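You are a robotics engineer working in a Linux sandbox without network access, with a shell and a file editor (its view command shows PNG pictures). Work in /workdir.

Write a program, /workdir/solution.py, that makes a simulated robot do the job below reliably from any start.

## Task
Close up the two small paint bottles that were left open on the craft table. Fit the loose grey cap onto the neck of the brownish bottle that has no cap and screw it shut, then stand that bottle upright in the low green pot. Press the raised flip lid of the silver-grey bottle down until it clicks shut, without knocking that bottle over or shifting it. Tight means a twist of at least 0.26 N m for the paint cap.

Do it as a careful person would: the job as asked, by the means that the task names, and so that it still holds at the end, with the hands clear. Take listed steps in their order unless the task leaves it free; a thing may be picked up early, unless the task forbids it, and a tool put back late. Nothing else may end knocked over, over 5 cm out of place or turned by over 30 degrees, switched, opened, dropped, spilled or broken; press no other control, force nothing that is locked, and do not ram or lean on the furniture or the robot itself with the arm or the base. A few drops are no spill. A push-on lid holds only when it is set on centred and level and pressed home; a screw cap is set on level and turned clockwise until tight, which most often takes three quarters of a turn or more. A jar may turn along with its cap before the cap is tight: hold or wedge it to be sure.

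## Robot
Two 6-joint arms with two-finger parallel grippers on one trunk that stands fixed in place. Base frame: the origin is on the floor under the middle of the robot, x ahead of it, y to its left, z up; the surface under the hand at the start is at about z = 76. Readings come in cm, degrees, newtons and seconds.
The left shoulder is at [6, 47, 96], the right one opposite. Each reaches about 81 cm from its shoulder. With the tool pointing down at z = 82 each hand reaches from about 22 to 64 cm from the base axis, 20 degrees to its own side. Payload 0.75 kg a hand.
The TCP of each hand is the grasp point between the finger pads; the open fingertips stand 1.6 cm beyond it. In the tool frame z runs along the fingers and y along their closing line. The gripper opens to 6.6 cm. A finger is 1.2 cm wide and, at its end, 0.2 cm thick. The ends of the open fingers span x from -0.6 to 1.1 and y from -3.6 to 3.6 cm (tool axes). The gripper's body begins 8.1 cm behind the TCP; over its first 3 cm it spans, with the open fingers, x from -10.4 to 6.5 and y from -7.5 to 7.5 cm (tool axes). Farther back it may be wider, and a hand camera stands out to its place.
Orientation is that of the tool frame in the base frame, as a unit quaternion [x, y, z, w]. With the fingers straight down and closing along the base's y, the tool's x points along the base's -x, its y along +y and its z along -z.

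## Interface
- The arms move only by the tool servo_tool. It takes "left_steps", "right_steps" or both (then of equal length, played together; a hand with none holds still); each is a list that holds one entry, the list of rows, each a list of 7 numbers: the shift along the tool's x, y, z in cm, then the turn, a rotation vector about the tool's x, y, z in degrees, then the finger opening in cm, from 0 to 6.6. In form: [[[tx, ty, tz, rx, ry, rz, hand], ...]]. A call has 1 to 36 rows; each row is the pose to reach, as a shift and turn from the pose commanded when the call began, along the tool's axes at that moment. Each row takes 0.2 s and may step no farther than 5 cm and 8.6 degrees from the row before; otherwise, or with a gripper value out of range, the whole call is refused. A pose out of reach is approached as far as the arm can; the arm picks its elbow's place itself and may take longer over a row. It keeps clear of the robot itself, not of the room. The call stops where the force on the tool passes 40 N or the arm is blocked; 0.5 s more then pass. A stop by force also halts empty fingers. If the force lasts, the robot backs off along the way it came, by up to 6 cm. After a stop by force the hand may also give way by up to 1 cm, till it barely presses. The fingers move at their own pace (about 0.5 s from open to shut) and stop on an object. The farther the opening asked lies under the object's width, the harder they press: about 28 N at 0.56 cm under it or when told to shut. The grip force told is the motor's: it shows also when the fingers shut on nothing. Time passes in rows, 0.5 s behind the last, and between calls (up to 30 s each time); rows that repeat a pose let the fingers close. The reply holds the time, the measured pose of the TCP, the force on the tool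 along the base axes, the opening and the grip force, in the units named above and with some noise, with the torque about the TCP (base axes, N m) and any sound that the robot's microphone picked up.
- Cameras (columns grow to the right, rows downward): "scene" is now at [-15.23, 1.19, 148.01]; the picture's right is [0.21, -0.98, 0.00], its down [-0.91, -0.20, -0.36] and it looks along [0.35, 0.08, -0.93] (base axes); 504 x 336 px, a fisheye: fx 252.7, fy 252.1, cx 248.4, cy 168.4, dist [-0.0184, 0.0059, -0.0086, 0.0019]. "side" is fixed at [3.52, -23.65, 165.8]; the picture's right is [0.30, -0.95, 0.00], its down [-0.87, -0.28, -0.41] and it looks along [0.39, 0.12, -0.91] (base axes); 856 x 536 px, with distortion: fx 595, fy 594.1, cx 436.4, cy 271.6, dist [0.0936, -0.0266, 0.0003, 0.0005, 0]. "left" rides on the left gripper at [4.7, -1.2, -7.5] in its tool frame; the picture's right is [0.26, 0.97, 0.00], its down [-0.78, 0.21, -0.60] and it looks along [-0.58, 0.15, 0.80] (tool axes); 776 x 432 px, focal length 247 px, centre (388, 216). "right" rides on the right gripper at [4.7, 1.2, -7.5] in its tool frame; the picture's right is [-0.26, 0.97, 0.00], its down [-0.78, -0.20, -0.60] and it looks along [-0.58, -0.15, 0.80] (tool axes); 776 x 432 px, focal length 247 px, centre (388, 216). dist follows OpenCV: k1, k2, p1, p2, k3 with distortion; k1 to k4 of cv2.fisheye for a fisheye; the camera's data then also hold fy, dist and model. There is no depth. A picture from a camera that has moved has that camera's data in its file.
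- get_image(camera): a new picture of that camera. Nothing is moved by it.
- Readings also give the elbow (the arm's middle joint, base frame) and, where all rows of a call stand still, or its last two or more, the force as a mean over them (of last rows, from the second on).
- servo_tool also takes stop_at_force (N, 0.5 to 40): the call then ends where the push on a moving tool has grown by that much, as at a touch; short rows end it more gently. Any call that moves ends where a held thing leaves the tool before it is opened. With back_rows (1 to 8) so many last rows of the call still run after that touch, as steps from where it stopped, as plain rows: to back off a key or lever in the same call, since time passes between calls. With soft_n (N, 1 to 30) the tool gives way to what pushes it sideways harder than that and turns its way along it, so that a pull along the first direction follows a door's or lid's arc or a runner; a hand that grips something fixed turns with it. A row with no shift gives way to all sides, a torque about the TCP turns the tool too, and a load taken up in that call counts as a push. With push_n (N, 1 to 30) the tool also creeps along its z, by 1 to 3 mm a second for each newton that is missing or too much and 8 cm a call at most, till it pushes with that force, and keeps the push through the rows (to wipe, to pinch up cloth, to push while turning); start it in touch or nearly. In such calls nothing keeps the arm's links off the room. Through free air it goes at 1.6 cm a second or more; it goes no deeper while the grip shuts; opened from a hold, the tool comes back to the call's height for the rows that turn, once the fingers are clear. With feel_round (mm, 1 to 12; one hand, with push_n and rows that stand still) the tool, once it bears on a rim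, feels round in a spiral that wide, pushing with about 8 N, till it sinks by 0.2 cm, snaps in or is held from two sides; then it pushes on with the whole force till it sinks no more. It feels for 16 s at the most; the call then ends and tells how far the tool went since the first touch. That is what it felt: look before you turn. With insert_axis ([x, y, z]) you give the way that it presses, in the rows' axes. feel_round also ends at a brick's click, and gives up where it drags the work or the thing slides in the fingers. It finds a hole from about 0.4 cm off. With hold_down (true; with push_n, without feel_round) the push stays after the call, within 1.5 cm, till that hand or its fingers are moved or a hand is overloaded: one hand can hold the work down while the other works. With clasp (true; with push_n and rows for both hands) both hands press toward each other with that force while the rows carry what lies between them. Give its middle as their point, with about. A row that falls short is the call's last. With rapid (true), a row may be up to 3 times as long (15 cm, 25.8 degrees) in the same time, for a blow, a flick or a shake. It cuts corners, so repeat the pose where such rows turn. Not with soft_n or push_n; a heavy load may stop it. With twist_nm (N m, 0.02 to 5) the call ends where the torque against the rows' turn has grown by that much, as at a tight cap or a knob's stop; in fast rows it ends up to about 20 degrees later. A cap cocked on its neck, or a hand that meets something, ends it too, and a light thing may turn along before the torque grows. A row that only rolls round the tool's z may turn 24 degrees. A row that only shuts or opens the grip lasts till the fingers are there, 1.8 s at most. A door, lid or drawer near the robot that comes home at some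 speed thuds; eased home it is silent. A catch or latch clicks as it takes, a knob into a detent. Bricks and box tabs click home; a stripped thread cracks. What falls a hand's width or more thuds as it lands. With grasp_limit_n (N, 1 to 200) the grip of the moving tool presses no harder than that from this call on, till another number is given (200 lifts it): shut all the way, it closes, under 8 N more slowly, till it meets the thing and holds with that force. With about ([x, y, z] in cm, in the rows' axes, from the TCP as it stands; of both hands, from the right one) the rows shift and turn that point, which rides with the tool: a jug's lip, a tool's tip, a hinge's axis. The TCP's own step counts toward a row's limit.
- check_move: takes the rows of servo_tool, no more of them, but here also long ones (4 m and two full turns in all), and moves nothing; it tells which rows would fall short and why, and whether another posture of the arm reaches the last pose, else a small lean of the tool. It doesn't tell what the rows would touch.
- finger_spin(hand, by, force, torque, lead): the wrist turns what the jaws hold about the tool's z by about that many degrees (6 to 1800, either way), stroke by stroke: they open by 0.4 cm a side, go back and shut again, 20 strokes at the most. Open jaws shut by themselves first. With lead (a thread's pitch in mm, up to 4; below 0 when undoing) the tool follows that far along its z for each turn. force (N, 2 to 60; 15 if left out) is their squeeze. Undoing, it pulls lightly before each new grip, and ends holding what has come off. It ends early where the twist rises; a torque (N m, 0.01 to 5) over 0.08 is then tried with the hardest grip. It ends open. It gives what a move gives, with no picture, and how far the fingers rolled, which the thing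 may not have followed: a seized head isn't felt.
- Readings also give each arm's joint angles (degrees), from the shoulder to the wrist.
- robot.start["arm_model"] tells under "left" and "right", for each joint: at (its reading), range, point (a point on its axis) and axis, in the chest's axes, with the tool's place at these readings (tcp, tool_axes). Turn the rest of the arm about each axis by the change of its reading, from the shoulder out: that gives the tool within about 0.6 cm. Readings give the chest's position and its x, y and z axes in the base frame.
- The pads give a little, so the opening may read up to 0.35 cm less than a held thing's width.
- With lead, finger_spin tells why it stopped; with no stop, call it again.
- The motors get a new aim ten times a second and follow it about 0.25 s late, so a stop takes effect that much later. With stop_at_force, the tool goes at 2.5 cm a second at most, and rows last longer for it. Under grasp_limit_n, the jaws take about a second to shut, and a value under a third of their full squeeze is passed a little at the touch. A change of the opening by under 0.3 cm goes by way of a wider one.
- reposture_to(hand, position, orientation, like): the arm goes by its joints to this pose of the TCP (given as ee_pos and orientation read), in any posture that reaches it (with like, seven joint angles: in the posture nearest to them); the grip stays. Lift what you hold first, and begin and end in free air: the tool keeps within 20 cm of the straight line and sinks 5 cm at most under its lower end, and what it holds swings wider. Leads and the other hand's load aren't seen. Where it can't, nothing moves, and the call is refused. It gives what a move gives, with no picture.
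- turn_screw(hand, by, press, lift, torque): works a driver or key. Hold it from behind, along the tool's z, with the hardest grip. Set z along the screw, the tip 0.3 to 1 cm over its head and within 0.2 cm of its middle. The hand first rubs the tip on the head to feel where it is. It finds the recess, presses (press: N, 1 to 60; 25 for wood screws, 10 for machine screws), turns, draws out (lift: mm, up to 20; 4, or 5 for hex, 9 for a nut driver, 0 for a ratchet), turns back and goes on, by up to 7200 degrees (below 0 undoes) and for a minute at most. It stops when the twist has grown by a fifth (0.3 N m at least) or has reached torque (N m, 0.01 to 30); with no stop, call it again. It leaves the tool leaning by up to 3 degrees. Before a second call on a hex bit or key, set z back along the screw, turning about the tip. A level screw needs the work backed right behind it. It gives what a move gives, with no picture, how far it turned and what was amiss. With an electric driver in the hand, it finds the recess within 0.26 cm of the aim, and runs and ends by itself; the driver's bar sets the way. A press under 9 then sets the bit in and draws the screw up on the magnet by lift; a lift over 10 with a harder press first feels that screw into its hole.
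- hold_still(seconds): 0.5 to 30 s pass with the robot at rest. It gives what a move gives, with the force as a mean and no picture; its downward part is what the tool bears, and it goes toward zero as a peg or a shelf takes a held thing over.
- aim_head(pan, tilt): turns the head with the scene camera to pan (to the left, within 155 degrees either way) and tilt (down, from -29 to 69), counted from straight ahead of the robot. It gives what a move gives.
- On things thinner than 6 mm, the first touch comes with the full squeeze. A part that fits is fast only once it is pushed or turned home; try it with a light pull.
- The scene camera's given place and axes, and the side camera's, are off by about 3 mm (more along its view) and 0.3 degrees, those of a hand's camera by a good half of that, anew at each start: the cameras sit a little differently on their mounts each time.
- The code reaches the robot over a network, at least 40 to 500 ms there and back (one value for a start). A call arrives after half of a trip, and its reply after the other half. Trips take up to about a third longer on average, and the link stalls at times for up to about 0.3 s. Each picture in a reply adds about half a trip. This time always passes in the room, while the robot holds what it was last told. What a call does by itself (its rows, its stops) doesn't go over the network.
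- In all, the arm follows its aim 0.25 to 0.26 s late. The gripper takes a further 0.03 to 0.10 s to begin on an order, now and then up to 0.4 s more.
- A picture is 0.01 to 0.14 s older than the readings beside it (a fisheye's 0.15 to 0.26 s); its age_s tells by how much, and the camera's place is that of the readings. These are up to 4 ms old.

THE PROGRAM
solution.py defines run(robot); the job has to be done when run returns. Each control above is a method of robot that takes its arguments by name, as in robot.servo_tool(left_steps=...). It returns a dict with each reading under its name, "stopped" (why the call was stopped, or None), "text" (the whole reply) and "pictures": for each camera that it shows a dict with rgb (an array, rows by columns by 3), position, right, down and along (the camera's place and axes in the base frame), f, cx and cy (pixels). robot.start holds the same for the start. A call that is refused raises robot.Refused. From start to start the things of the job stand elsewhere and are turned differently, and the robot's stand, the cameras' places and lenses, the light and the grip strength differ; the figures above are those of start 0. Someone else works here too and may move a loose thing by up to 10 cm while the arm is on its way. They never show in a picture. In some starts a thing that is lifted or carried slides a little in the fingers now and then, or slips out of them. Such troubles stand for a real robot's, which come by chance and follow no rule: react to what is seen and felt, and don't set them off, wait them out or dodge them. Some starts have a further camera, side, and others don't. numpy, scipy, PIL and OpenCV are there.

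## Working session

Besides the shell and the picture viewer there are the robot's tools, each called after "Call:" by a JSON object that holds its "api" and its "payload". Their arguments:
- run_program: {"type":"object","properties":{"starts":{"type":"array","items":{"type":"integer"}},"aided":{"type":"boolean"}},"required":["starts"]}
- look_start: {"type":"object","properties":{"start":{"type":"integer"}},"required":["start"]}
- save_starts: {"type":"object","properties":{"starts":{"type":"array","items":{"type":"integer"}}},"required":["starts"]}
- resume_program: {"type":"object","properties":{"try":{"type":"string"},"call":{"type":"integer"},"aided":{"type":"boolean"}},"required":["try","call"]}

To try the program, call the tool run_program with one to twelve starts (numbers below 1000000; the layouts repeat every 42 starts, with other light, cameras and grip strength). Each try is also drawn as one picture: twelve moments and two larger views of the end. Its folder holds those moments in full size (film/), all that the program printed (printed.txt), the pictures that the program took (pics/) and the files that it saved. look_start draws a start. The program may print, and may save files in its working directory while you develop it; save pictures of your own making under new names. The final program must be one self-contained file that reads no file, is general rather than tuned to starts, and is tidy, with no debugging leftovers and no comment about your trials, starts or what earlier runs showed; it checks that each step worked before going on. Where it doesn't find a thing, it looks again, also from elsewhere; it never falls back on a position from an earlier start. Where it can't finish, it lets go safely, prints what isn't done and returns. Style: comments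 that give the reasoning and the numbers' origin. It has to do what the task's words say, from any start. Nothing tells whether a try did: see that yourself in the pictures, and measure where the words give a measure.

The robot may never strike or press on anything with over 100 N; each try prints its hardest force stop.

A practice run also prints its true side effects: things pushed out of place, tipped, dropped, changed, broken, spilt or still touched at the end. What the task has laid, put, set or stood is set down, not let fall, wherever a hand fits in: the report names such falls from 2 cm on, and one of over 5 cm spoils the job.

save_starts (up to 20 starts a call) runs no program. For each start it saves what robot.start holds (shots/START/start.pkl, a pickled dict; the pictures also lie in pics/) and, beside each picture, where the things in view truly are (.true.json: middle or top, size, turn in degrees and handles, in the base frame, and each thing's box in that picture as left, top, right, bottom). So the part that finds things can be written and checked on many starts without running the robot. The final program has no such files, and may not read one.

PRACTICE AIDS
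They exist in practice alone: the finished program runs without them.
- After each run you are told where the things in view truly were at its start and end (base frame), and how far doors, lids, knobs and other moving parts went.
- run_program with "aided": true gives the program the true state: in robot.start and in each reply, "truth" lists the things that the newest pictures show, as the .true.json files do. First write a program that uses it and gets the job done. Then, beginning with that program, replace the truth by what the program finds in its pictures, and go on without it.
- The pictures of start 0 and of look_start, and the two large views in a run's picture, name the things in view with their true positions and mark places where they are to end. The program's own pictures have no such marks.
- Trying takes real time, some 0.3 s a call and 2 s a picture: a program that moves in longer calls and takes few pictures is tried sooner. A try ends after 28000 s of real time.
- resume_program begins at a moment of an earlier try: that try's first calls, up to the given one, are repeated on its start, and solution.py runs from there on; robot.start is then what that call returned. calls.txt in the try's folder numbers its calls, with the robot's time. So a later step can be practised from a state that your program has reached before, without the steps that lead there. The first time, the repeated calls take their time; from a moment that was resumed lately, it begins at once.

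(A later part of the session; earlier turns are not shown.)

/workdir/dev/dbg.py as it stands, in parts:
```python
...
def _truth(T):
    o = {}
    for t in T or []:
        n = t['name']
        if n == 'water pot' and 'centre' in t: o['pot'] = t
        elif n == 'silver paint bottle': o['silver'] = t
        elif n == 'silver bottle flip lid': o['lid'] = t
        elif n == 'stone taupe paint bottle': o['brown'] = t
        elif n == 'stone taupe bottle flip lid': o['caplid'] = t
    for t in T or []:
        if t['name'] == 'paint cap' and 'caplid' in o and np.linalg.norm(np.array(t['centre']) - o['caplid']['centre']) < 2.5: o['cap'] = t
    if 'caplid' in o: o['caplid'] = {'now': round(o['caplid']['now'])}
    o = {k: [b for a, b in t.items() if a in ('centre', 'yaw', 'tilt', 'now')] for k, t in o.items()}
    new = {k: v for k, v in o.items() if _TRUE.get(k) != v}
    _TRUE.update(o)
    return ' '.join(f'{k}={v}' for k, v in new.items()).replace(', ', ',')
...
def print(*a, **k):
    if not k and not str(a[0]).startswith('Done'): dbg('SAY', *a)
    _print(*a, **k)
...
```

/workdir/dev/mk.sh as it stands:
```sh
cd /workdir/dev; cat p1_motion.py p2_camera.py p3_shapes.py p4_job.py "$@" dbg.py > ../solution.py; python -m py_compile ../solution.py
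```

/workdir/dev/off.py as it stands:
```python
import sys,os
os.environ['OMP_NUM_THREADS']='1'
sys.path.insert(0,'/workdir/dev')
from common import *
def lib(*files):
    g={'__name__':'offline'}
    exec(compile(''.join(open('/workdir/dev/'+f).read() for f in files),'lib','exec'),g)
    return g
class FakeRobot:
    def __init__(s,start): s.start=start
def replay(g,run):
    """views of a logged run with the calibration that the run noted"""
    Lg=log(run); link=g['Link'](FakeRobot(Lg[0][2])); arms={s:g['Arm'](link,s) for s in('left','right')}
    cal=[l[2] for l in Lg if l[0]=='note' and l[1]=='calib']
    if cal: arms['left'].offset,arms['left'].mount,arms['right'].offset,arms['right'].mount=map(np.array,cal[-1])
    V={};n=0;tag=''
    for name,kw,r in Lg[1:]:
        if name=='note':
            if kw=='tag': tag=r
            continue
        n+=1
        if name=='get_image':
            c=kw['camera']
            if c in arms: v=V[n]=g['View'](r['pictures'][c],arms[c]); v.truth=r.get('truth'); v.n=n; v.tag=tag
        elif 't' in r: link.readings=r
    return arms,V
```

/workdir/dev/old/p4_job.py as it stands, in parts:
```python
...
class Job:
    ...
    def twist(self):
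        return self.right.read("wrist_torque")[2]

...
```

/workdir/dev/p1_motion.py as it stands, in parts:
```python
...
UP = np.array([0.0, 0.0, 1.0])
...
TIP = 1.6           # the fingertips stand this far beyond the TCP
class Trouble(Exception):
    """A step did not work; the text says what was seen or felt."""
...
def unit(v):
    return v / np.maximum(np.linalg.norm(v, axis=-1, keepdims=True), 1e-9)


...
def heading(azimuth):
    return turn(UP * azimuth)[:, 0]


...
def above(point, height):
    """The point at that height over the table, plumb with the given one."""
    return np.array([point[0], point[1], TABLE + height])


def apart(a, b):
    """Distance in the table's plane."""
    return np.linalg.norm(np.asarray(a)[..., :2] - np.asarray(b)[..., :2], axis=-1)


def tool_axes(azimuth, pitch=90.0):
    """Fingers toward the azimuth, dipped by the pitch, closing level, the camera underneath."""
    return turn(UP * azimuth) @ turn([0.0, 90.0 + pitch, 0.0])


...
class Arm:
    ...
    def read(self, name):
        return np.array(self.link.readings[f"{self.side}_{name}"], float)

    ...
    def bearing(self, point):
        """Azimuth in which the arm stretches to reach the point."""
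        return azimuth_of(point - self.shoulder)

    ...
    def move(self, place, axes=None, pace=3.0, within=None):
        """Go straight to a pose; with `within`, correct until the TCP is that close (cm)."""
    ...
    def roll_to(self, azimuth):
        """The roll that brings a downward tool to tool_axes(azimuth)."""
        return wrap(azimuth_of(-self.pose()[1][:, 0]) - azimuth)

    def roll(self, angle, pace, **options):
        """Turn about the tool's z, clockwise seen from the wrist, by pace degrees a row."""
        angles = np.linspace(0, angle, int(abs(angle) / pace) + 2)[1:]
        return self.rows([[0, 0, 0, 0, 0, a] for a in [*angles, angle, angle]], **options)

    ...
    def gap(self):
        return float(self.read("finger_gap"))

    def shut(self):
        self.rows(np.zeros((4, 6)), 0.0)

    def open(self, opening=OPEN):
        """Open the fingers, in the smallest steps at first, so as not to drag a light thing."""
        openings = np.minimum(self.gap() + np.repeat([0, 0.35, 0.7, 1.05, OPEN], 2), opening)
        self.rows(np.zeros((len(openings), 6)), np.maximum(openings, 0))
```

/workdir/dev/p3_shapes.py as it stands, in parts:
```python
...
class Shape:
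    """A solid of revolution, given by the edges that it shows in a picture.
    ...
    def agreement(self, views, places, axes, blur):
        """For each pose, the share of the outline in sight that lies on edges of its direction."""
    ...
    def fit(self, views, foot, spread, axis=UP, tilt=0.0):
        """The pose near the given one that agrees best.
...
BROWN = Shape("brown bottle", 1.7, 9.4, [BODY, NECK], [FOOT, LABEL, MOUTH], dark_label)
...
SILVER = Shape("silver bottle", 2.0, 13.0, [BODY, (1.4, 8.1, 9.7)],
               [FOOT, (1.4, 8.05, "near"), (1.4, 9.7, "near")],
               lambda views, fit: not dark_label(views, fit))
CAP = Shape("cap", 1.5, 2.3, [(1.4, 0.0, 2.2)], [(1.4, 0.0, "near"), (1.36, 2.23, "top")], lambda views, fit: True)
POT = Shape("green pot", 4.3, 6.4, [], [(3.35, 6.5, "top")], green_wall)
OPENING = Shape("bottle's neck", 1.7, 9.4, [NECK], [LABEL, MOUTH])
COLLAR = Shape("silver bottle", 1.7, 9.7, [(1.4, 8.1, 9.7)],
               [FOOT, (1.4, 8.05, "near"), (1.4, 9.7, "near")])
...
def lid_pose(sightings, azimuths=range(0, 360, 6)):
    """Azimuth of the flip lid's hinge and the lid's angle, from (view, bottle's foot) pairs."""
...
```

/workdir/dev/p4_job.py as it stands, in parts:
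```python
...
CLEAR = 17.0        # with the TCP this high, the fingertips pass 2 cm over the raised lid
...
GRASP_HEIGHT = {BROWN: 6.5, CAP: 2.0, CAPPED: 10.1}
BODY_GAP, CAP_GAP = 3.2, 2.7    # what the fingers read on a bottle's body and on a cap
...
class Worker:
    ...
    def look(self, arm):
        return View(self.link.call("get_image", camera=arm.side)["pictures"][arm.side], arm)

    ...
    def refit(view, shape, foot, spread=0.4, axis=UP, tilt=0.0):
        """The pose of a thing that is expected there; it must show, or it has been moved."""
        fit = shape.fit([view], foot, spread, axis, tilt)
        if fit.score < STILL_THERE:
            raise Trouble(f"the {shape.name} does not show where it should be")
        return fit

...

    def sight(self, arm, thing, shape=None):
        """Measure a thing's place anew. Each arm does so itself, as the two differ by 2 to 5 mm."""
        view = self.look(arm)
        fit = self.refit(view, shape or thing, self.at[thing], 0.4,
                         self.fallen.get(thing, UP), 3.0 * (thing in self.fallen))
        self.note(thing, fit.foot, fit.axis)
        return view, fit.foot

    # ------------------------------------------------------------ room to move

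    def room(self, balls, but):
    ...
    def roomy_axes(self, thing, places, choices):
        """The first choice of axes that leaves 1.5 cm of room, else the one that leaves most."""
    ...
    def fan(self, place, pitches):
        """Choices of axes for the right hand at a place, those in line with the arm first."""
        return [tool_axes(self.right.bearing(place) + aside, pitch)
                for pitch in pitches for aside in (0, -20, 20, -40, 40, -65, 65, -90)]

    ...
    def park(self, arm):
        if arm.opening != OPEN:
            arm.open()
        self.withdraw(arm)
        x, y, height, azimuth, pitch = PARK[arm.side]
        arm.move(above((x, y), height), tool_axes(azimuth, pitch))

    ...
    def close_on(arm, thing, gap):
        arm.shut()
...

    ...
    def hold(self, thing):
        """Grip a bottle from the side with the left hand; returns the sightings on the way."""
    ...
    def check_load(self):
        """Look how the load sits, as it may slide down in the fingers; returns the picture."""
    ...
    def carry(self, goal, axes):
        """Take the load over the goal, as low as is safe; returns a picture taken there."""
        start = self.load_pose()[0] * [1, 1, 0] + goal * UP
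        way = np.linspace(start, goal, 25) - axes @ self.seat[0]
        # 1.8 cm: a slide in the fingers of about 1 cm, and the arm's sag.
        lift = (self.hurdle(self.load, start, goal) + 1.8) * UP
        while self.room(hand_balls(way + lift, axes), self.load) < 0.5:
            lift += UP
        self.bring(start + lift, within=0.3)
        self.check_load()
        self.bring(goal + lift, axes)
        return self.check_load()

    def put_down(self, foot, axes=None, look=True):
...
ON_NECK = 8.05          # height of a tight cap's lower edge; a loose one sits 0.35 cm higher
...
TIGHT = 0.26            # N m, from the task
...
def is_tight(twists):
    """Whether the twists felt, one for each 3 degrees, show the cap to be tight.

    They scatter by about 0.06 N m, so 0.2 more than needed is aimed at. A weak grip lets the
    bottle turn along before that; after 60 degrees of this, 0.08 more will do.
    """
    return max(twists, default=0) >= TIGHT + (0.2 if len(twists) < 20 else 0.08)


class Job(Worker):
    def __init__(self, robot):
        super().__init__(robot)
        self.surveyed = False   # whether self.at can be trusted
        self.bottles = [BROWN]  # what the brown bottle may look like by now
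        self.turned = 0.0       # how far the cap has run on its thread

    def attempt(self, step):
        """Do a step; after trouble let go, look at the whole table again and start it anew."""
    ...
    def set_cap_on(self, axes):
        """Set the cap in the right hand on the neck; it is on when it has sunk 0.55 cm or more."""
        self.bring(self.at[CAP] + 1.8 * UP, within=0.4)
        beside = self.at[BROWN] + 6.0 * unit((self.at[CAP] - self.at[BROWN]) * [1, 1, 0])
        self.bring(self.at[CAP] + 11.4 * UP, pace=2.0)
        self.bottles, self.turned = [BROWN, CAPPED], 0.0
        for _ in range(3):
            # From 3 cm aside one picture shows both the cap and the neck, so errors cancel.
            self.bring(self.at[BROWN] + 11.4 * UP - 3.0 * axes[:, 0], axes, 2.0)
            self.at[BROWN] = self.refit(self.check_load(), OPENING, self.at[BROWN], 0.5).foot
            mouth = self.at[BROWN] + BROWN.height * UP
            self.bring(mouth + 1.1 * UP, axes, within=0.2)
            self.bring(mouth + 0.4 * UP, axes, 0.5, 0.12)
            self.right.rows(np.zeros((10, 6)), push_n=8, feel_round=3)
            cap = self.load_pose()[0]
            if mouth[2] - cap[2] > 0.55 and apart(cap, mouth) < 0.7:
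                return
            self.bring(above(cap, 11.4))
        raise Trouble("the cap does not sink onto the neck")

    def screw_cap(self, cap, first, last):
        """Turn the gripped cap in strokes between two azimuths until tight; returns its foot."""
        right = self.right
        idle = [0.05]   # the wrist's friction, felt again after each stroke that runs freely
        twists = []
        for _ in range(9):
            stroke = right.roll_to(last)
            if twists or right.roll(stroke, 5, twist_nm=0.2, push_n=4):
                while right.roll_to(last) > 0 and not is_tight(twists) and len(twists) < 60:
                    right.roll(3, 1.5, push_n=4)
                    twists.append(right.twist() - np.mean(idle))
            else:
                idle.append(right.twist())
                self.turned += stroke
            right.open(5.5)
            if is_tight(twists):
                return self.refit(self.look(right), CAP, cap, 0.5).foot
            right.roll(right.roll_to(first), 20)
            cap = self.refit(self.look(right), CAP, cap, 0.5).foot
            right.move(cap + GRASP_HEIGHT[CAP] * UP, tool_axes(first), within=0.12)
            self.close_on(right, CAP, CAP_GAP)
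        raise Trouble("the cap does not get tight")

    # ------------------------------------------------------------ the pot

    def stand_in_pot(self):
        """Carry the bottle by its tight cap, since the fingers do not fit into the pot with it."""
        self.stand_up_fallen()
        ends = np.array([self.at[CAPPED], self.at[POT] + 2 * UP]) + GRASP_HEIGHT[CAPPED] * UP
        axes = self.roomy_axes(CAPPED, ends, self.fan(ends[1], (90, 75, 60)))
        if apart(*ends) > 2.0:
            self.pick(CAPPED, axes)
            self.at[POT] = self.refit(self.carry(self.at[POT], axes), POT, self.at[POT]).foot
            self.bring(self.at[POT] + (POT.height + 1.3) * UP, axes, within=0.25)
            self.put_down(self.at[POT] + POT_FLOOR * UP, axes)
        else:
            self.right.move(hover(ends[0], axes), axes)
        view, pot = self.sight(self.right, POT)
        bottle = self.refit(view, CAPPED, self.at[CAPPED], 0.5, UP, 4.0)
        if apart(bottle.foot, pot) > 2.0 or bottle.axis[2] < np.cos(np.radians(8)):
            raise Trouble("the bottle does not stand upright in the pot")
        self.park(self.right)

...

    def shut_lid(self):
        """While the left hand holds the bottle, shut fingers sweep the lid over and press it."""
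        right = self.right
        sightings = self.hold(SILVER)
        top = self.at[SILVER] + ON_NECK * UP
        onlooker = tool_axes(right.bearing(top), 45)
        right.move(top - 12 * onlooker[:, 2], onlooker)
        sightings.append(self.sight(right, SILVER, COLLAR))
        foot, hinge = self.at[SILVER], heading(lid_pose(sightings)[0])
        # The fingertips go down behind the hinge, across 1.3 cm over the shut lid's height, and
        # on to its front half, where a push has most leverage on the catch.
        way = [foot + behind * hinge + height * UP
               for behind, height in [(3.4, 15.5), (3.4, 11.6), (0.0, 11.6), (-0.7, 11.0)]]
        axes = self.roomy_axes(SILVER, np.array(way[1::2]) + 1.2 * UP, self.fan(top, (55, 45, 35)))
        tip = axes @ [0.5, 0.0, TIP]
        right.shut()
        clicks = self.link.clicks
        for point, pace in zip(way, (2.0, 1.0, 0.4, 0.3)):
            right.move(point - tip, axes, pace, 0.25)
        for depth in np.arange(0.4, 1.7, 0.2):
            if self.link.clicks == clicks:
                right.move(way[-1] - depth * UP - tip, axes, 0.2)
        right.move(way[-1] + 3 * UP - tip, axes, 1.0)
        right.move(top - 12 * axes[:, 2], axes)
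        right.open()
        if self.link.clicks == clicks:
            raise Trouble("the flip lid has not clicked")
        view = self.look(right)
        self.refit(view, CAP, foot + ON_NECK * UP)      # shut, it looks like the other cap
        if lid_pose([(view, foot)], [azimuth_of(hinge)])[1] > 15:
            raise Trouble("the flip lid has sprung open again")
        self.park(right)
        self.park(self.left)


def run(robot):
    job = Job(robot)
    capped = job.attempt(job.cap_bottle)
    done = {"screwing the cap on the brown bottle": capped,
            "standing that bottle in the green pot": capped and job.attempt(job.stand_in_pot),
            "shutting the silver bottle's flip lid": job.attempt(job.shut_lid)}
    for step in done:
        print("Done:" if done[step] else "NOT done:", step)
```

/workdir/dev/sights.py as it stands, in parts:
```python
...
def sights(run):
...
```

```bash
cd /workdir && cat > /tmp/s2.py <<'E'
import sys
sys.path.insert(0,'/workdir/dev')
from sights import *
rng=np.random.default_rng(1);R={}
POT2=Shape("green pot", 4.3, 6.4, [], [(3.4, 6.6, "top")], green_wall)
for run in sys.argv[1:]:
    for tag,v,sh,r in sights(os.path.basename(run)):
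        if r[5] or (sh is SILVER and v.arm.side=='right') or r[2][2]>80 or sh is OPENING: continue
        exp=np.array(r[2]); exp[2]=76.2
        sp=[0.9,0.9,0.15]
        if sh is POT: sh=POT2; sp[2]=0
        f=sh.fit([v],exp,sp); true=f.foot
        e=R.setdefault((sh.name,tag),[[],[],[]]);e[0].append(f.score);e[2].append([apart(true,exp),np.linalg.norm(true-r[6][0]),abs(true[2]-76.2),r[6][2]-f.score])
        for d in (1.5,2,3,3.5,4,6,8):
            ex=true+d*heading(rng.uniform(0,360)); ex[2]=76.2
            f=sh.fit([v],ex,sp)
            if np.linalg.norm(f.foot-true)>0.5 and apart(f.foot,ex)<1.3: e[1].append((f.score,d,np.linalg.norm(f.foot-true),f.foot[2]-true[2]))
for k,(a,b,c) in R.items():
    b=sorted(b,reverse=True)
    print(k,'n',len(a),'true',np.round(np.percentile(a,[0,10,50]),2),'max d,diff,z,loss',np.round(np.max(c,0),2),'wrong',len(b),np.round(b[:3],2).tolist())
E
python /tmp/s2.py runs/024* runs/022* runs/019*; grep -h "FIT .* 1 .*lean" runs/0{18,19,22,23,24}*/dbg.txt | awk '{print $NF, $2}' | sort -n | head -8 | tr '\n' ';'
```

```text
('brown bottle', 'pick') n 32 true [0.59 0.63 0.68] max d,diff,z,loss [0.23 0.27 0.41 0.03] wrong 35 [[0.27, 4.0, 3.41, 0.16], [0.25, 3.0, 3.53, 0.59], [0.25, 3.0, 3.68, 0.17]]
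('brown bottle', 'put_down') n 16 true [0.63 0.67 0.72] max d,diff,z,loss [0.46 0.17 0.3  0.02] wrong 15 [[0.24, 6.0, 6.53, 0.28], [0.22, 8.0, 8.39, 0.28], [0.22, 3.5, 3.82, 0.18]]
('brown bottle', 'hold') n 48 true [0.47 0.57 0.65] max d,diff,z,loss [2.86 3.29 0.36 0.09] wrong 57 [[0.61, 3.5, 2.69, 0.46], [0.6, 3.5, 3.29, -0.4], [0.6, 4.0, 3.32, -0.4]]
('cap', 'pick') n 32 true [0.69 0.71 0.74] max d,diff,z,loss [0.16 0.35 0.3  0.01] wrong 19 [[0.22, 3.5, 2.79, -0.15], [0.19, 6.0, 7.01, 0.22], [0.19, 6.0, 5.23, 0.31]]
('capped bottle', 'pick') n 36 true [0.62 0.65 0.7 ] max d,diff,z,loss [0.73 0.1  0.19 0.  ] wrong 32 [[0.28, 4.0, 4.82, -0.12], [0.25, 6.0, 6.47, -0.04], [0.24, 3.5, 4.11, 0.02]]
('green pot', 'carry') n 4 true [0.42 0.44 0.5 ] max d,diff,z,loss [0.92 1.34 0.   0.04] wrong 4 [[0.25, 8.0, 7.77, 0.0], [0.22, 8.0, 6.76, 0.0], [0.18, 8.0, 6.77, 0.0]]
('green pot', 'put_down') n 4 true [0.61 0.61 0.68] max d,diff,z,loss [0.46 1.49 0.   0.12] wrong 3 [[0.25, 6.0, 6.77, 0.0], [0.17, 6.0, 6.3, 0.0], [0.17, 6.0, 6.32, 0.0]]
('silver bottle', 'hold') n 48 true [0.52 0.55 0.6 ] max d,diff,z,loss [2.19 1.71 0.59 0.01] wrong 38 [[0.57, 1.5, 0.69, -0.1], [0.39, 3.0, 2.83, -0.15], [0.37, 3.5, 3.5, 0.08]]
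('green pot', 'pick') n 12 true [0.31 0.45 0.49] max d,diff,z,loss [1.02 1.26 0.   0.15] wrong 7 [[0.72, 6.0, 7.18, 0.0], [0.39, 3.5, 4.05, 0.0], [0.33, 3.5, 3.78, 0.0]]
0.62 capped;0.63 brown;0.63 brown;0.63 capped;0.63 capped;0.64 capped;0.64 capped;0.65 capped;
```

```bash
cd /workdir && cat > /tmp/s3.py <<'E'
import sys
sys.path.insert(0,'/workdir/dev')
from sights import *
rs=np.arange(3.2,4.4,0.1);hs=np.arange(5.6,7.2,0.15);A=0;B=0;n=0
for run in sys.argv[1:]:
    run=os.path.basename(run);arms,V=replay(g,run)
    fits=[l[2] for l in log(run) if l[0]=='note' and l[1]=='fit']
    pot=[f[6][0] for f in fits if f[0]=='green pot'][0]
    z=np.mean([f[6][0][2] for f in fits if f[1]==20 and f[6][2]>.5 and f[0]!='green pot'])
    vs=list(V.values())[:13];last=[v for t,v,sh,r in sights(run) if sh is POT][-1]
    P=np.array([[pot[0]+x,pot[1]+y,z] for x in np.arange(-.6,.61,.1) for y in np.arange(-.6,.61,.1)])
    S=[[Shape('',4,6,[],[(r,h,'top')]) for r in rs] for h in hs]
    A+=np.array([[s.agreement(vs,P,UP,1).max() for s in row] for row in S]);B+=np.array([[s.agreement([last],P,UP,1).max() for s in row] for row in S]);n+=1
    print(run,round(z,2),end='; ')
print([t for t in last.truth if t['name']=='water pot'])
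np.set_printoptions(precision=2,suppress=True,linewidth=200)
print('    ',rs);print(np.c_[hs,A/n]);print(np.c_[hs,B/n])
E
python /tmp/s3.py runs/024* runs/022_start1[789]
```

```text
024_start22 76.28; 024_start24 76.33; 024_start25 76.5; 024_start26 76.12; 022_start17 76.31; 022_start18 76.45; 022_start19 76.41; [{'name': 'water pot', 'top': [41.9, -27.2, 76.4], 'size': [4.6, 4.6], 'yaw': -127.0}, {'name': 'water pot', 'centre': [41.9, -27.2, 79.2], 'size': [8.5, 8.2, 6.4], 'yaw': -127.0, 'tilt': 0, 'foot_top_z': [76.0, 82.4]}]
     [3.2 3.3 3.4 3.5 3.6 3.7 3.8 3.9 4.  4.1 4.2 4.3 4.4]
[[5.6  0.35 0.37 0.39 0.41 0.42 0.41 0.4  0.37 0.33 0.28 0.25 0.24 0.22]
 [5.75 0.38 0.41 0.43 0.46 0.45 0.44 0.45 0.41 0.34 0.29 0.26 0.24 0.23]
 [5.9  0.42 0.45 0.49 0.51 0.48 0.46 0.48 0.42 0.35 0.29 0.26 0.24 0.23]
 [6.05 0.49 0.52 0.55 0.55 0.51 0.49 0.49 0.41 0.34 0.29 0.26 0.24 0.23]
 [6.2  0.59 0.57 0.59 0.58 0.54 0.51 0.47 0.38 0.32 0.28 0.26 0.24 0.22]
 [6.35 0.68 0.62 0.66 0.6  0.59 0.51 0.43 0.36 0.32 0.28 0.26 0.23 0.2 ]
 [6.5  0.69 0.68 0.71 0.63 0.59 0.48 0.4  0.35 0.31 0.28 0.25 0.22 0.18]
 [6.65 0.63 0.68 0.71 0.63 0.54 0.44 0.38 0.34 0.31 0.28 0.24 0.2  0.17]
 [6.8  0.57 0.62 0.65 0.58 0.48 0.4  0.35 0.31 0.28 0.26 0.23 0.2  0.17]
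 [6.95 0.49 0.53 0.54 0.5  0.43 0.36 0.31 0.28 0.25 0.23 0.2  0.19 0.17]
 [7.1  0.42 0.45 0.44 0.42 0.38 0.33 0.28 0.25 0.22 0.2  0.18 0.17 0.16]]
[[5.6  0.43 0.56 0.58 0.59 0.63 0.61 0.66 0.53 0.47 0.38 0.34 0.3  0.28]
 [5.75 0.46 0.57 0.58 0.61 0.61 0.62 0.65 0.5  0.44 0.37 0.33 0.29 0.28]
 [5.9  0.5  0.57 0.59 0.62 0.6  0.64 0.61 0.49 0.42 0.36 0.32 0.29 0.28]
 [6.05 0.54 0.58 0.59 0.63 0.59 0.65 0.54 0.47 0.4  0.35 0.3  0.29 0.27]
 [6.2  0.57 0.58 0.6  0.61 0.62 0.65 0.51 0.45 0.38 0.33 0.29 0.28 0.26]
 [6.35 0.58 0.58 0.62 0.6  0.65 0.64 0.5  0.42 0.37 0.32 0.29 0.27 0.25]
 [6.5  0.58 0.59 0.63 0.61 0.66 0.57 0.47 0.4  0.35 0.31 0.29 0.26 0.24]
 [6.65 0.58 0.59 0.63 0.64 0.67 0.53 0.45 0.38 0.33 0.29 0.28 0.26 0.22]
 [6.8  0.58 0.61 0.61 0.64 0.66 0.5  0.42 0.37 0.31 0.28 0.26 0.25 0.22]
 [6.95 0.58 0.63 0.61 0.65 0.6  0.47 0.4  0.35 0.3  0.28 0.25 0.23 0.2 ]
 [7.1  0.58 0.62 0.61 0.65 0.52 0.45 0.38 0.34 0.29 0.27 0.24 0.22 0.18]]
```

```bash
cd /workdir && python - <<'E'
p='dev/p4_job.py';s=open(p).read()
def rep(a,b):
    global s
    assert s.count(a)==1,(s.count(a),a)
    s=s.replace(a,b)
rep('''    def sight(self, arm, thing, shape=None):
        """Measure a thing's place anew. Each arm does so itself, as the two differ by 2 to 5 mm."""
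        view = self.look(arm)
        fit = self.refit(view, shape or thing, self.at[thing], 0.4,
                         self.fallen.get(thing, UP), 3.0 * (thing in self.fallen))
''','''    def sight(self, arm, thing, shape=None):
        """Measure a thing's place anew; each arm does so itself, as they differ by 2 to 7 mm."""
        view = self.look(arm)
        # One picture tells little of a thing's height, and nothing of a bare rim's.
        spread = [0.4, 0.4, 0.0 if thing is POT else 0.2]
        fit = self.refit(view, shape or thing, self.at[thing], spread,
                         self.fallen.get(thing, UP), 3.0 * (thing in self.fallen))
        if apart(fit.foot, self.at[thing]) > 1.3:
            raise Trouble(f"the {thing.name} is no longer where it was")
''')
rep('''    They scatter by about 0.06 N m, so 0.2 more than needed is aimed at. A weak grip lets the
    bottle turn along before that; after 60 degrees of this, 0.08 more will do.
    """
    return max(twists, default=0) >= TIGHT + (0.2 if len(twists) < 20 else 0.08)
''','''    The wrist's friction wanders by 0.05 N m, so the mean of the last three has to be twice that
    over the mark. In a weak grip the bottle turns along at about that twist; after 60 degrees
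    of this, the highest single one decides.
    """
    felt = max(twists) if len(twists) > 20 else sum(twists[-3:]) / 3
    return felt >= TIGHT + 0.1
''')
a=s.index('    def screw_cap(');b=s.index('    # ------------------------------------------------------------ the pot')
s=s[:a]+'''    def screw_cap(self, cap, first, last):
        """Turn the gripped cap in strokes between two azimuths until tight; returns its foot.

        A light push makes the hand follow the thread, or it would lift the cap's own flip lid.
        """
        right = self.right
        idle = [0.05]   # the wrist's friction, felt again after each stroke that runs freely
        twists, narrowest = [], np.inf
        for _ in range(10):
            stroke, narrowest = right.roll_to(last), min(narrowest, right.gap())
            if twists or right.roll(stroke, 5, twist_nm=0.2, push_n=4):
                while right.roll_to(last) > 0 and not is_tight(twists) and len(twists) < 60:
                    right.roll(3, 1.5, push_n=4)
                    twists.append(right.twist() - np.mean(idle))
            else:
                idle.append(right.twist())
                self.turned += stroke
            right.open(5.5)
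            if is_tight(twists):
                return self.refit(self.look(right), CAP, cap, 0.5).foot
            right.roll(right.roll_to(first), 20)
            cap = self.refit(self.look(right), CAP, cap, 0.5).foot
            self.grip_cap(cap, first)
            if right.gap() > narrowest + 0.05:      # a pad lies on that lid's tab, 1.3 mm proud
                right.open(5.5)
                self.grip_cap(cap, first - 55)
        raise Trouble("the cap does not get tight")

    def grip_cap(self, cap, azimuth):
        self.right.move(cap + GRASP_HEIGHT[CAP] * UP, tool_axes(azimuth), within=0.12)
        self.close_on(self.right, CAP, CAP_GAP)

'''+s[b:]
rep('''            self.at[POT] = self.refit(self.carry(self.at[POT], axes), POT, self.at[POT]).foot
''','''            self.carry(self.at[POT], axes)
            self.sight(self.right, POT)
''')
rep('''        """Take the load over the goal, as low as is safe; returns a picture taken there."""''','''        """Take the load over the goal, as low as is safe in case it slips."""''')
rep('''        return self.check_load()
''','''        self.check_load()
''')
rep('''        beside = self.at[BROWN] + 6.0 * unit((self.at[CAP] - self.at[BROWN]) * [1, 1, 0])
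''','')
a=s.index('    def shut_lid(');b=s.index('def run(robot)')
s=s[:a]+'''    def shut_lid(self):
        if not self.lid_is_shut():
            self.press_lid()
            if not self.lid_is_shut():
                raise Trouble("the flip lid has not clicked shut")
        self.park(self.right)

    def look_at_lid(self, shape):
        """A sighting of the silver bottle by the right hand, from the side and above."""
        top = self.at[SILVER] + ON_NECK * UP
        axes = tool_axes(self.right.bearing(top), 45)
        self.right.move(top - 13 * axes[:, 2], axes)
        return self.sight(self.right, SILVER, shape)

    def lid_is_shut(self):
        """Whether the lid has clicked and lies flat, with no hand on the bottle."""
        return bool(self.clicked) and lid_pose([self.look_at_lid(SILVER)], self.clicked)[1] < 15

    def press_lid(self):
        """While the left hand holds the bottle, shut fingers sweep the lid over and press it."""
        right = self.right
        azimuth, _ = lid_pose(self.hold(SILVER) + [self.look_at_lid(COLLAR)])
        foot = self.at[SILVER]
        # The fingertips go down behind the hinge, across 1.3 cm over the shut lid's height, and
        # on to its front half, where a push has most leverage on the catch.
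        way = [foot + behind * heading(azimuth) + height * UP
               for behind, height in [(3.4, 15.5), (3.4, 11.6), (0.0, 11.6), (-0.7, 11.0)]]
        axes = self.roomy_axes(SILVER, np.array(way[1::2]) + 1.2 * UP, self.fan(foot, (55, 45, 35)))
        tip = axes @ [0.5, 0.0, TIP]
        right.shut()
        clicks = self.link.clicks
        for point, pace in zip(way, (2.0, 1.0, 0.4, 0.3)):
            right.move(point - tip, axes, pace, 0.25)
        for depth in np.arange(0.4, 1.7, 0.2):
            if self.link.clicks == clicks:
                right.move(way[-1] - depth * UP - tip, axes, 0.2)
        if self.link.clicks > clicks:
            self.clicked.append(azimuth)
        right.move(above(way[-1], CLEAR) - tip, axes, 1.0)
        right.open()
        self.park(self.left)


'''+s[b:]
rep('''        self.turned = 0.0       # how far the cap has run on its thread
''','''        self.turned = 0.0       # how far the cap has run on its thread
        self.clicked = []       # the azimuth of the flip lid's hinge, each time that it clicked
''')
open(p,'w').write(s)
p='dev/p3_shapes.py';s=open(p).read()
rep('(3.35, 6.5, "top")','(3.4, 6.55, "top")')
open(p,'w').write(s)
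E
sh dev/mk.sh
```

```text
(no output)
```

Call:
{"api": "run_program", "payload": {"starts": [27,28,29,30,31,32], "aided": true}}

```text
start 27: the program ran to its end; ended at 833 s after 391 calls; force stops 0; side effects: none; picture: runs/025_start27/film.png
truly, at the start (base frame, cm): stone taupe paint bottle middle [46.4, -14.0, 80.7], turned -121.0 degrees; water pot top [37.7, -46.3, 76.4], turned -28.0 degrees; silver bottle flip lid middle [48.2, -1.4, 87.2], turned to 70.0 degrees (shut 0.0, open 150.0); paint cap middle [47.0, -1.0, 84.9], turned 180.0 degrees; silver paint bottle middle [47.0, -1.0, 80.7], turned 180.0 degrees; stone taupe bottle flip lid middle [47.0, -27.0, 78.0], turned to -0.0 degrees (shut 0.0, open 150.0); paint cap middle [47.0, -27.0, 76.8], turned 180.0 degrees; water pot middle [37.7, -46.3, 79.2], turned -28.0 degrees; tea biscuit middle [67.5, 18.8, 79.2], turned 177.0 degrees; tea biscuit middle [68.2, 17.2, 79.0], turned 177.0 degrees; grape middle [69.1, 14.1, 78.5], turned 180.0 degrees; clay heart middle [64.4, -11.6, 77.4], turned 180.0 degrees; grape middle [70.4, 13.3, 79.9], turned 180.0 degrees; flat paintbrush middle [57.8, -19.7, 77.2], turned 0.0 degrees; grape middle [71.7, 11.6, 80.7], turned 180.0 degrees; grape middle [71.4, 14.9, 80.6], turned 180.0 degrees
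truly, at the end (base frame, cm): stone taupe paint bottle middle [38.1, -46.4, 81.1], turned -147.0 degrees; water pot top [37.7, -46.3, 76.4], turned -28.0 degrees; silver bottle flip lid middle [47.0, -1.0, 86.0], turned to -0.0 degrees (shut 0.0, open 150.0); stone taupe bottle flip lid middle [38.1, -46.4, 86.4], turned to -0.0 degrees (shut 0.0, open 150.0); paint cap middle [38.1, -46.4, 85.3], turned 111.0 degrees; water pot middle [37.7, -46.3, 79.2], turned -28.0 degrees; paint cap middle [47.1, -1.0, 84.9], turned 180.0 degrees; red paint dish middle [45.0, -63.0, 77.3], turned 180.0 degrees; silver paint bottle middle [47.1, -1.0, 80.7], turned 180.0 degrees; flat paintbrush middle [57.8, -19.7, 77.2], turned 0.0 degrees; fine paintbrush middle [33.0, -73.3, 76.4], turned -89.0 degrees; blank canvas middle [63.0, -56.0, 76.8], turned -92.0 degrees; blue paint dish middle [45.0, -71.5, 77.3], turned 180.0 degrees; wide paintbrush middle [37.0, -73.3, 76.4], turned -89.0 degrees; tea biscuit middle [67.5, 18.8, 79.2], turned 177.0 degrees; tea biscuit middle [68.2, 17.2, 79.0], turned 177.0 degrees
truly, parts that move: silver bottle flip lid turns from 0 (shut) to 150 (open) degrees: 70 at the start, -0 to 70 on the way, -0 at the end; stone taupe bottle flip lid turns from 0 (shut) to 150 (open) degrees: -0 at the start, -0 to 0.1 on the way, -0 at the end; ivory bottle flip lid turns from 0 (shut) to 150 (open) degrees: -0 at the start, -0 to -0 on the way, -0 at the end; raw sienna bottle flip lid turns from 0 (shut) to 150 (open) degrees: 0 at the start, 0 to 0 on the way, 0 at the end; snow white bottle flip lid turns from 0 (shut) to 150 (open) degrees: -0 at the start, -0 to -0 on the way, -0 at the end
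Trouble: the fingers shut to 0.0 cm, not on the cap
Trouble: the fingers shut to 0.0 cm, not on the cap
Done: screwing the cap on the brown bottle
Done: standing that bottle in the green pot
Done: shutting the silver bottle's flip lid

start 28: the program ran to its end; ended at 764 s after 347 calls; force stops 0; side effects: none; picture: runs/025_start28/film.png
truly, at the start (base frame, cm): stone taupe paint bottle middle [43.9, -9.1, 80.7], turned -101.0 degrees; water pot top [34.5, -33.4, 76.4], turned 54.0 degrees; silver bottle flip lid middle [48.2, 3.6, 87.2], turned to 70.0 degrees (shut 0.0, open 150.0); paint cap middle [47.0, 4.0, 84.9], turned 180.0 degrees; silver paint bottle middle [47.0, 4.0, 80.7], turned 180.0 degrees; water pot middle [34.5, -33.4, 79.2], turned 54.0 degrees; stone taupe bottle flip lid middle [47.0, -22.0, 78.0], turned to -0.0 degrees (shut 0.0, open 150.0); paint cap middle [47.0, -22.0, 76.8], turned 180.0 degrees; flat paintbrush middle [57.8, -14.7, 77.2], turned 0.0 degrees; clay heart middle [64.4, -6.6, 77.4], turned 180.0 degrees; tea biscuit middle [67.5, 23.8, 79.2], turned 177.0 degrees; tea biscuit middle [68.2, 22.2, 79.0], turned 177.0 degrees; grape middle [70.4, 18.3, 79.9], turned 180.0 degrees; grape middle [71.7, 16.6, 80.7], turned 180.0 degrees; grape middle [72.5, 19.2, 82.2], turned 180.0 degrees; grape middle [71.4, 19.9, 80.6], turned 180.0 degrees
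truly, at the end (base frame, cm): stone taupe paint bottle middle [34.6, -33.2, 81.1], turned -105.0 degrees; water pot top [34.5, -33.4, 76.4], turned 54.0 degrees; silver bottle flip lid middle [47.0, 3.9, 86.0], turned to -0.0 degrees (shut 0.0, open 150.0); stone taupe bottle flip lid middle [34.6, -33.1, 86.4], turned to -0.0 degrees (shut 0.0, open 150.0); paint cap middle [34.6, -33.2, 85.3], turned 131.0 degrees; water pot middle [34.5, -33.4, 79.2], turned 54.0 degrees; paint cap middle [47.0, 3.9, 84.9], turned -180.0 degrees; red paint dish middle [45.0, -58.0, 77.3], turned 180.0 degrees; silver paint bottle middle [47.0, 3.9, 80.7], turned -180.0 degrees; fine paintbrush middle [33.0, -68.3, 76.4], turned -89.0 degrees; blue paint dish middle [45.0, -66.5, 77.3], turned 180.0 degrees; wide paintbrush middle [37.0, -68.3, 76.4], turned -89.0 degrees; blank canvas middle [63.0, -51.0, 76.8], turned -92.0 degrees; flat paintbrush middle [57.8, -14.7, 77.2], turned 0.0 degrees; tea biscuit middle [67.5, 23.8, 79.2], turned 177.0 degrees; tea biscuit middle [68.2, 22.2, 79.0], turned 177.0 degrees
truly, parts that move: silver bottle flip lid turns from 0 (shut) to 150 (open) degrees: 70 at the start, -0 to 70 on the way, -0 at the end; stone taupe bottle flip lid turns from 0 (shut) to 150 (open) degrees: -0 at the start, -0 to 0.9 on the way, -0 at the end; raw sienna bottle flip lid turns from 0 (shut) to 150 (open) degrees: 0 at the start, 0 to 0 on the way, 0 at the end; snow white bottle flip lid turns from 0 (shut) to 150 (open) degrees: -0 at the start, -0 to -0 on the way, -0 at the end; ivory bottle flip lid turns from 0 (shut) to 150 (open) degrees: -0 at the start, -0 to -0 on the way, -0 at the end
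Trouble: the fingers shut to 0.0 cm, not on the cap
Trouble: the fingers shut to 0.0 cm, not on the cap
Done: screwing the cap on the brown bottle
Done: standing that bottle in the green pot
Done: shutting the silver bottle's flip lid

start 29: the program ran to its end; ended at 868 s after 398 calls; force stops 0; side effects: none; picture: runs/025_start29/film.png
truly, at the start (base frame, cm): stone taupe paint bottle middle [46.6, -7.5, 80.7], turned 59.0 degrees; water pot top [39.4, -31.4, 76.4], turned -168.0 degrees; silver bottle flip lid middle [48.2, 3.6, 87.2], turned to 70.0 degrees (shut 0.0, open 150.0); paint cap middle [47.0, 4.0, 84.9], turned 180.0 degrees; silver paint bottle middle [47.0, 4.0, 80.7], turned 180.0 degrees; water pot middle [39.4, -31.4, 79.2], turned -168.0 degrees; stone taupe bottle flip lid middle [47.0, -22.0, 78.0], turned to -0.0 degrees (shut 0.0, open 150.0); paint cap middle [47.0, -22.0, 76.8], turned 180.0 degrees; flat paintbrush middle [57.8, -14.7, 77.2], turned 0.0 degrees; clay heart middle [64.4, -6.6, 77.4], turned 180.0 degrees; tea biscuit middle [67.5, 23.8, 79.2], turned 177.0 degrees; grape middle [69.1, 19.1, 78.5], turned 180.0 degrees; tea biscuit middle [68.2, 22.2, 79.0], turned 177.0 degrees; grape middle [70.4, 18.3, 79.9], turned 180.0 degrees; grape middle [71.7, 16.6, 80.7], turned 180.0 degrees
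truly, at the end (base frame, cm): stone taupe paint bottle middle [39.4, -31.7, 81.1], turned 47.0 degrees; water pot top [39.4, -31.4, 76.4], turned -168.0 degrees; silver bottle flip lid middle [47.1, 4.0, 86.0], turned to -0.0 degrees (shut 0.0, open 150.0); stone taupe bottle flip lid middle [39.4, -31.7, 86.4], turned to -0.0 degrees (shut 0.0, open 150.0); paint cap middle [39.4, -31.7, 85.3], turned 128.0 degrees; water pot middle [39.4, -31.4, 79.2], turned -168.0 degrees; paint cap middle [47.1, 4.0, 84.9], turned -180.0 degrees; red paint dish middle [45.0, -58.0, 77.3], turned 180.0 degrees; silver paint bottle middle [47.1, 4.0, 80.7], turned -180.0 degrees; fine paintbrush middle [33.0, -68.3, 76.4], turned -89.0 degrees; blue paint dish middle [45.0, -66.5, 77.3], turned 180.0 degrees; wide paintbrush middle [37.0, -68.3, 76.4], turned -89.0 degrees; blank canvas middle [63.0, -51.0, 76.8], turned -92.0 degrees; flat paintbrush middle [57.8, -14.7, 77.2], turned 0.0 degrees; tea biscuit middle [67.5, 23.8, 79.2], turned 177.0 degrees; tea biscuit middle [68.2, 22.2, 79.0], turned 177.0 degrees
truly, parts that move: silver bottle flip lid turns from 0 (shut) to 150 (open) degrees: 70 at the start, -0 to 70 on the way, -0 at the end; stone taupe bottle flip lid turns from 0 (shut) to 150 (open) degrees: -0 at the start, -0 to 0.6 on the way, -0 at the end; ivory bottle flip lid turns from 0 (shut) to 150 (open) degrees: -0 at the start, -0 to -0 on the way, -0 at the end; raw sienna bottle flip lid turns from 0 (shut) to 150 (open) degrees: 0 at the start, 0 to 0 on the way, 0 at the end; snow white bottle flip lid turns from 0 (shut) to 150 (open) degrees: -0 at the start, -0 to -0 on the way, -0 at the end
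Trouble: the fingers shut to 0.0 cm, not on the cap
Trouble: the fingers shut to 0.0 cm, not on the cap
Trouble: something holds the right hand up
Done: screwing the cap on the brown bottle
Done: standing that bottle in the green pot
Done: shutting the silver bottle's flip lid

start 30: the program ran to its end; ended at 465 s after 218 calls; force stops 0; side effects: none; picture: runs/025_start30/film.png
truly, at the start (base frame, cm): stone taupe paint bottle middle [47.0, -4.5, 80.7], turned -173.0 degrees; water pot top [42.6, -40.1, 76.4], turned -177.0 degrees; silver bottle flip lid middle [48.2, 3.6, 87.2], turned to 70.0 degrees (shut 0.0, open 150.0); paint cap middle [47.0, 4.0, 84.9], turned 180.0 degrees; silver paint bottle middle [47.0, 4.0, 80.7], turned 180.0 degrees; stone taupe bottle flip lid middle [47.0, -22.0, 78.0], turned to -0.0 degrees (shut 0.0, open 150.0); paint cap middle [47.0, -22.0, 76.8], turned 180.0 degrees; water pot middle [42.6, -40.1, 79.2], turned -177.0 degrees; flat paintbrush middle [57.8, -14.7, 77.2], turned 0.0 degrees; clay heart middle [64.4, -6.6, 77.4], turned 180.0 degrees; clay flower middle [69.9, -16.9, 78.9], turned 180.0 degrees; tea biscuit middle [67.5, 23.8, 79.2], turned 177.0 degrees; tea biscuit middle [68.2, 22.2, 79.0], turned 177.0 degrees; grape middle [70.4, 18.3, 79.9], turned 180.0 degrees
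truly, at the end (base frame, cm): stone taupe paint bottle middle [42.9, -40.0, 81.1], turned 157.0 degrees; water pot top [42.6, -40.1, 76.4], turned -177.0 degrees; silver bottle flip lid middle [47.1, 4.0, 86.0], turned to -0.0 degrees (shut 0.0, open 150.0); stone taupe bottle flip lid middle [42.9, -40.0, 86.4], turned to -0.0 degrees (shut 0.0, open 150.0); paint cap middle [42.9, -40.0, 85.3], turned 105.0 degrees; water pot middle [42.6, -40.1, 79.2], turned -177.0 degrees; paint cap middle [47.1, 3.9, 84.9], turned 180.0 degrees; red paint dish middle [45.0, -58.0, 77.3], turned 180.0 degrees; silver paint bottle middle [47.1, 3.9, 80.7], turned 180.0 degrees; fine paintbrush middle [33.0, -68.3, 76.4], turned -89.0 degrees; blue paint dish middle [45.0, -66.5, 77.3], turned 180.0 degrees; wide paintbrush middle [37.0, -68.3, 76.4], turned -89.0 degrees; blank canvas middle [63.0, -51.0, 76.8], turned -92.0 degrees; flat paintbrush middle [57.8, -14.7, 77.2], turned 0.0 degrees; tea biscuit middle [67.5, 23.8, 79.2], turned 177.0 degrees; tea biscuit middle [68.2, 22.2, 79.0], turned 177.0 degrees
truly, parts that move: silver bottle flip lid turns from 0 (shut) to 150 (open) degrees: 70 at the start, -0 to 70 on the way, -0 at the end; stone taupe bottle flip lid turns from 0 (shut) to 150 (open) degrees: -0 at the start, -0 to -0 on the way, -0 at the end; raw sienna bottle flip lid turns from 0 (shut) to 150 (open) degrees: 0 at the start, 0 to 0 on the way, 0 at the end; snow white bottle flip lid turns from 0 (shut) to 150 (open) degrees: -0 at the start, -0 to -0 on the way, -0 at the end; ivory bottle flip lid turns from 0 (shut) to 150 (open) degrees: -0 at the start, -0 to -0 on the way, -0 at the end
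Done: screwing the cap on the brown bottle
Done: standing that bottle in the green pot
Done: shutting the silver bottle's flip lid

start 31: the program ran to its end; ended at 431 s after 208 calls; force stops 0; side effects: none; picture: runs/025_start31/film.png
truly, at the start (base frame, cm): stone taupe paint bottle middle [44.3, -12.3, 80.7], turned -150.0 degrees; water pot top [42.8, -33.8, 76.4], turned 67.0 degrees; silver bottle flip lid middle [48.2, 3.6, 87.2], turned to 70.0 degrees (shut 0.0, open 150.0); paint cap middle [47.0, 4.0, 84.9], turned 180.0 degrees; silver paint bottle middle [47.0, 4.0, 80.7], turned 180.0 degrees; water pot middle [42.8, -33.8, 79.2], turned 67.0 degrees; stone taupe bottle flip lid middle [47.0, -22.0, 78.0], turned to -0.0 degrees (shut 0.0, open 150.0); paint cap middle [47.0, -22.0, 76.8], turned 180.0 degrees; flat paintbrush middle [57.8, -14.7, 77.2], turned 0.0 degrees
truly, at the end (base frame, cm): stone taupe paint bottle middle [43.2, -33.7, 81.1], turned -147.0 degrees; water pot top [42.8, -33.8, 76.4], turned 67.0 degrees; silver bottle flip lid middle [47.0, 4.0, 86.0], turned to -0.0 degrees (shut 0.0, open 150.0); stone taupe bottle flip lid middle [43.2, -33.7, 86.4], turned to -0.0 degrees (shut 0.0, open 150.0); paint cap middle [43.2, -33.7, 85.3], turned 138.0 degrees; water pot middle [42.8, -33.8, 79.2], turned 67.0 degrees; paint cap middle [47.1, 4.0, 84.9], turned -180.0 degrees; red paint dish middle [45.0, -58.0, 77.3], turned 180.0 degrees; silver paint bottle middle [47.1, 4.0, 80.7], turned -180.0 degrees; fine paintbrush middle [33.0, -68.3, 76.4], turned -89.0 degrees; blue paint dish middle [45.0, -66.5, 77.3], turned 180.0 degrees; wide paintbrush middle [37.0, -68.3, 76.4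], turned -89.0 degrees; blank canvas middle [63.0, -51.0, 76.8], turned -92.0 degrees; flat paintbrush middle [57.8, -14.7, 77.2], turned 0.0 degrees; tea biscuit middle [68.2, 22.2, 79.0], turned 177.0 degrees
truly, parts that move: silver bottle flip lid turns from 0 (shut) to 150 (open) degrees: 70 at the start, -0 to 70 on the way, -0 at the end; stone taupe bottle flip lid turns from 0 (shut) to 150 (open) degrees: -0 at the start, -0 to 0.5 on the way, -0 at the end; ivory bottle flip lid turns from 0 (shut) to 150 (open) degrees: -0 at the start, -0 to -0 on the way, -0 at the end; raw sienna bottle flip lid turns from 0 (shut) to 150 (open) degrees: 0 at the start, 0 to 0 on the way, 0 at the end; snow white bottle flip lid turns from 0 (shut) to 150 (open) degrees: -0 at the start, -0 to -0 on the way, -0 at the end
Done: screwing the cap on the brown bottle
Done: standing that bottle in the green pot
Done: shutting the silver bottle's flip lid

start 32: the program ran to its end; ended at 473 s after 199 calls; force stops 0; side effects: none; picture: runs/025_start32/film.png
truly, at the start (base frame, cm): stone taupe paint bottle middle [45.1, -3.5, 80.7], turned 56.0 degrees; water pot top [45.0, -27.5, 76.4], turned 52.0 degrees; silver bottle flip lid middle [48.2, 8.6, 87.2], turned to 70.0 degrees (shut 0.0, open 150.0); paint cap middle [47.0, 9.0, 84.9], turned 180.0 degrees; silver paint bottle middle [47.0, 9.0, 80.7], turned -180.0 degrees; stone taupe bottle flip lid middle [47.0, -17.0, 78.0], turned to -0.0 degrees (shut 0.0, open 150.0); water pot middle [45.0, -27.5, 79.2], turned 52.0 degrees; paint cap middle [47.0, -17.0, 76.8], turned 180.0 degrees; flat paintbrush middle [57.9, -9.7, 77.2], turned 0.0 degrees; clay heart middle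 [64.4, -1.6, 77.4], turned 180.0 degrees; tea biscuit middle [68.1, 27.3, 79.0], turned 177.0 degrees; tea biscuit middle [67.4, 28.8, 79.2], turned 177.0 degrees; grape middle [70.4, 23.3, 79.9], turned -180.0 degrees; grape middle [71.7, 21.7, 80.7], turned -180.0 degrees; grape middle [72.5, 24.2, 82.2], turned -180.0 degrees; grape middle [71.4, 24.9, 80.6], turned -180.0 degrees
truly, at the end (base frame, cm): stone taupe paint bottle middle [45.3, -27.4, 81.1], turned 52.0 degrees; water pot top [45.0, -27.5, 76.4], turned 52.0 degrees; silver bottle flip lid middle [47.0, 8.9, 86.0], turned to -0.0 degrees (shut 0.0, open 150.0); stone taupe bottle flip lid middle [45.3, -27.4, 86.4], turned to 0.0 degrees (shut 0.0, open 150.0); paint cap middle [45.3, -27.4, 85.3], turned 127.0 degrees; water pot middle [45.0, -27.5, 79.2], turned 52.0 degrees; paint cap middle [47.0, 8.9, 84.9], turned 180.0 degrees; red paint dish middle [45.0, -53.0, 77.3], turned 180.0 degrees; silver paint bottle middle [47.0, 8.9, 80.7], turned 180.0 degrees; fine paintbrush middle [33.0, -63.3, 76.4], turned -89.0 degrees; blue paint dish middle [45.0, -61.5, 77.3], turned 180.0 degrees; wide paintbrush middle [37.0, -63.3, 76.4], turned -89.0 degrees; blank canvas middle [63.0, -46.0, 76.8], turned -92.0 degrees; yellow paint dish middle [45.0, -70.0, 77.3], turned 180.0 degrees; tea biscuit middle [68.1, 27.3, 79.0], turned 177.0 degrees; flat paintbrush middle [57.9, -9.7, 77.2], turned 0.0 degrees
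truly, parts that move: silver bottle flip lid turns from 0 (shut) to 150 (open) degrees: 70 at the start, -0 to 70 on the way, -0 at the end; stone taupe bottle flip lid turns from 0 (shut) to 150 (open) degrees: -0 at the start, -0 to 0.6 on the way, 0 at the end; raw sienna bottle flip lid turns from 0 (shut) to 150 (open) degrees: 0 at the start, 0 to 0 on the way, 0 at the end; snow white bottle flip lid turns from 0 (shut) to 150 (open) degrees: -0 at the start, -0 to -0 on the way, -0 at the end; ivory bottle flip lid turns from 0 (shut) to 150 (open) degrees: -0 at the start, -0 to -0 on the way, -0 at the end
Done: screwing the cap on the brown bottle
Done: standing that bottle in the green pot
Done: shutting the silver bottle's flip lid
```

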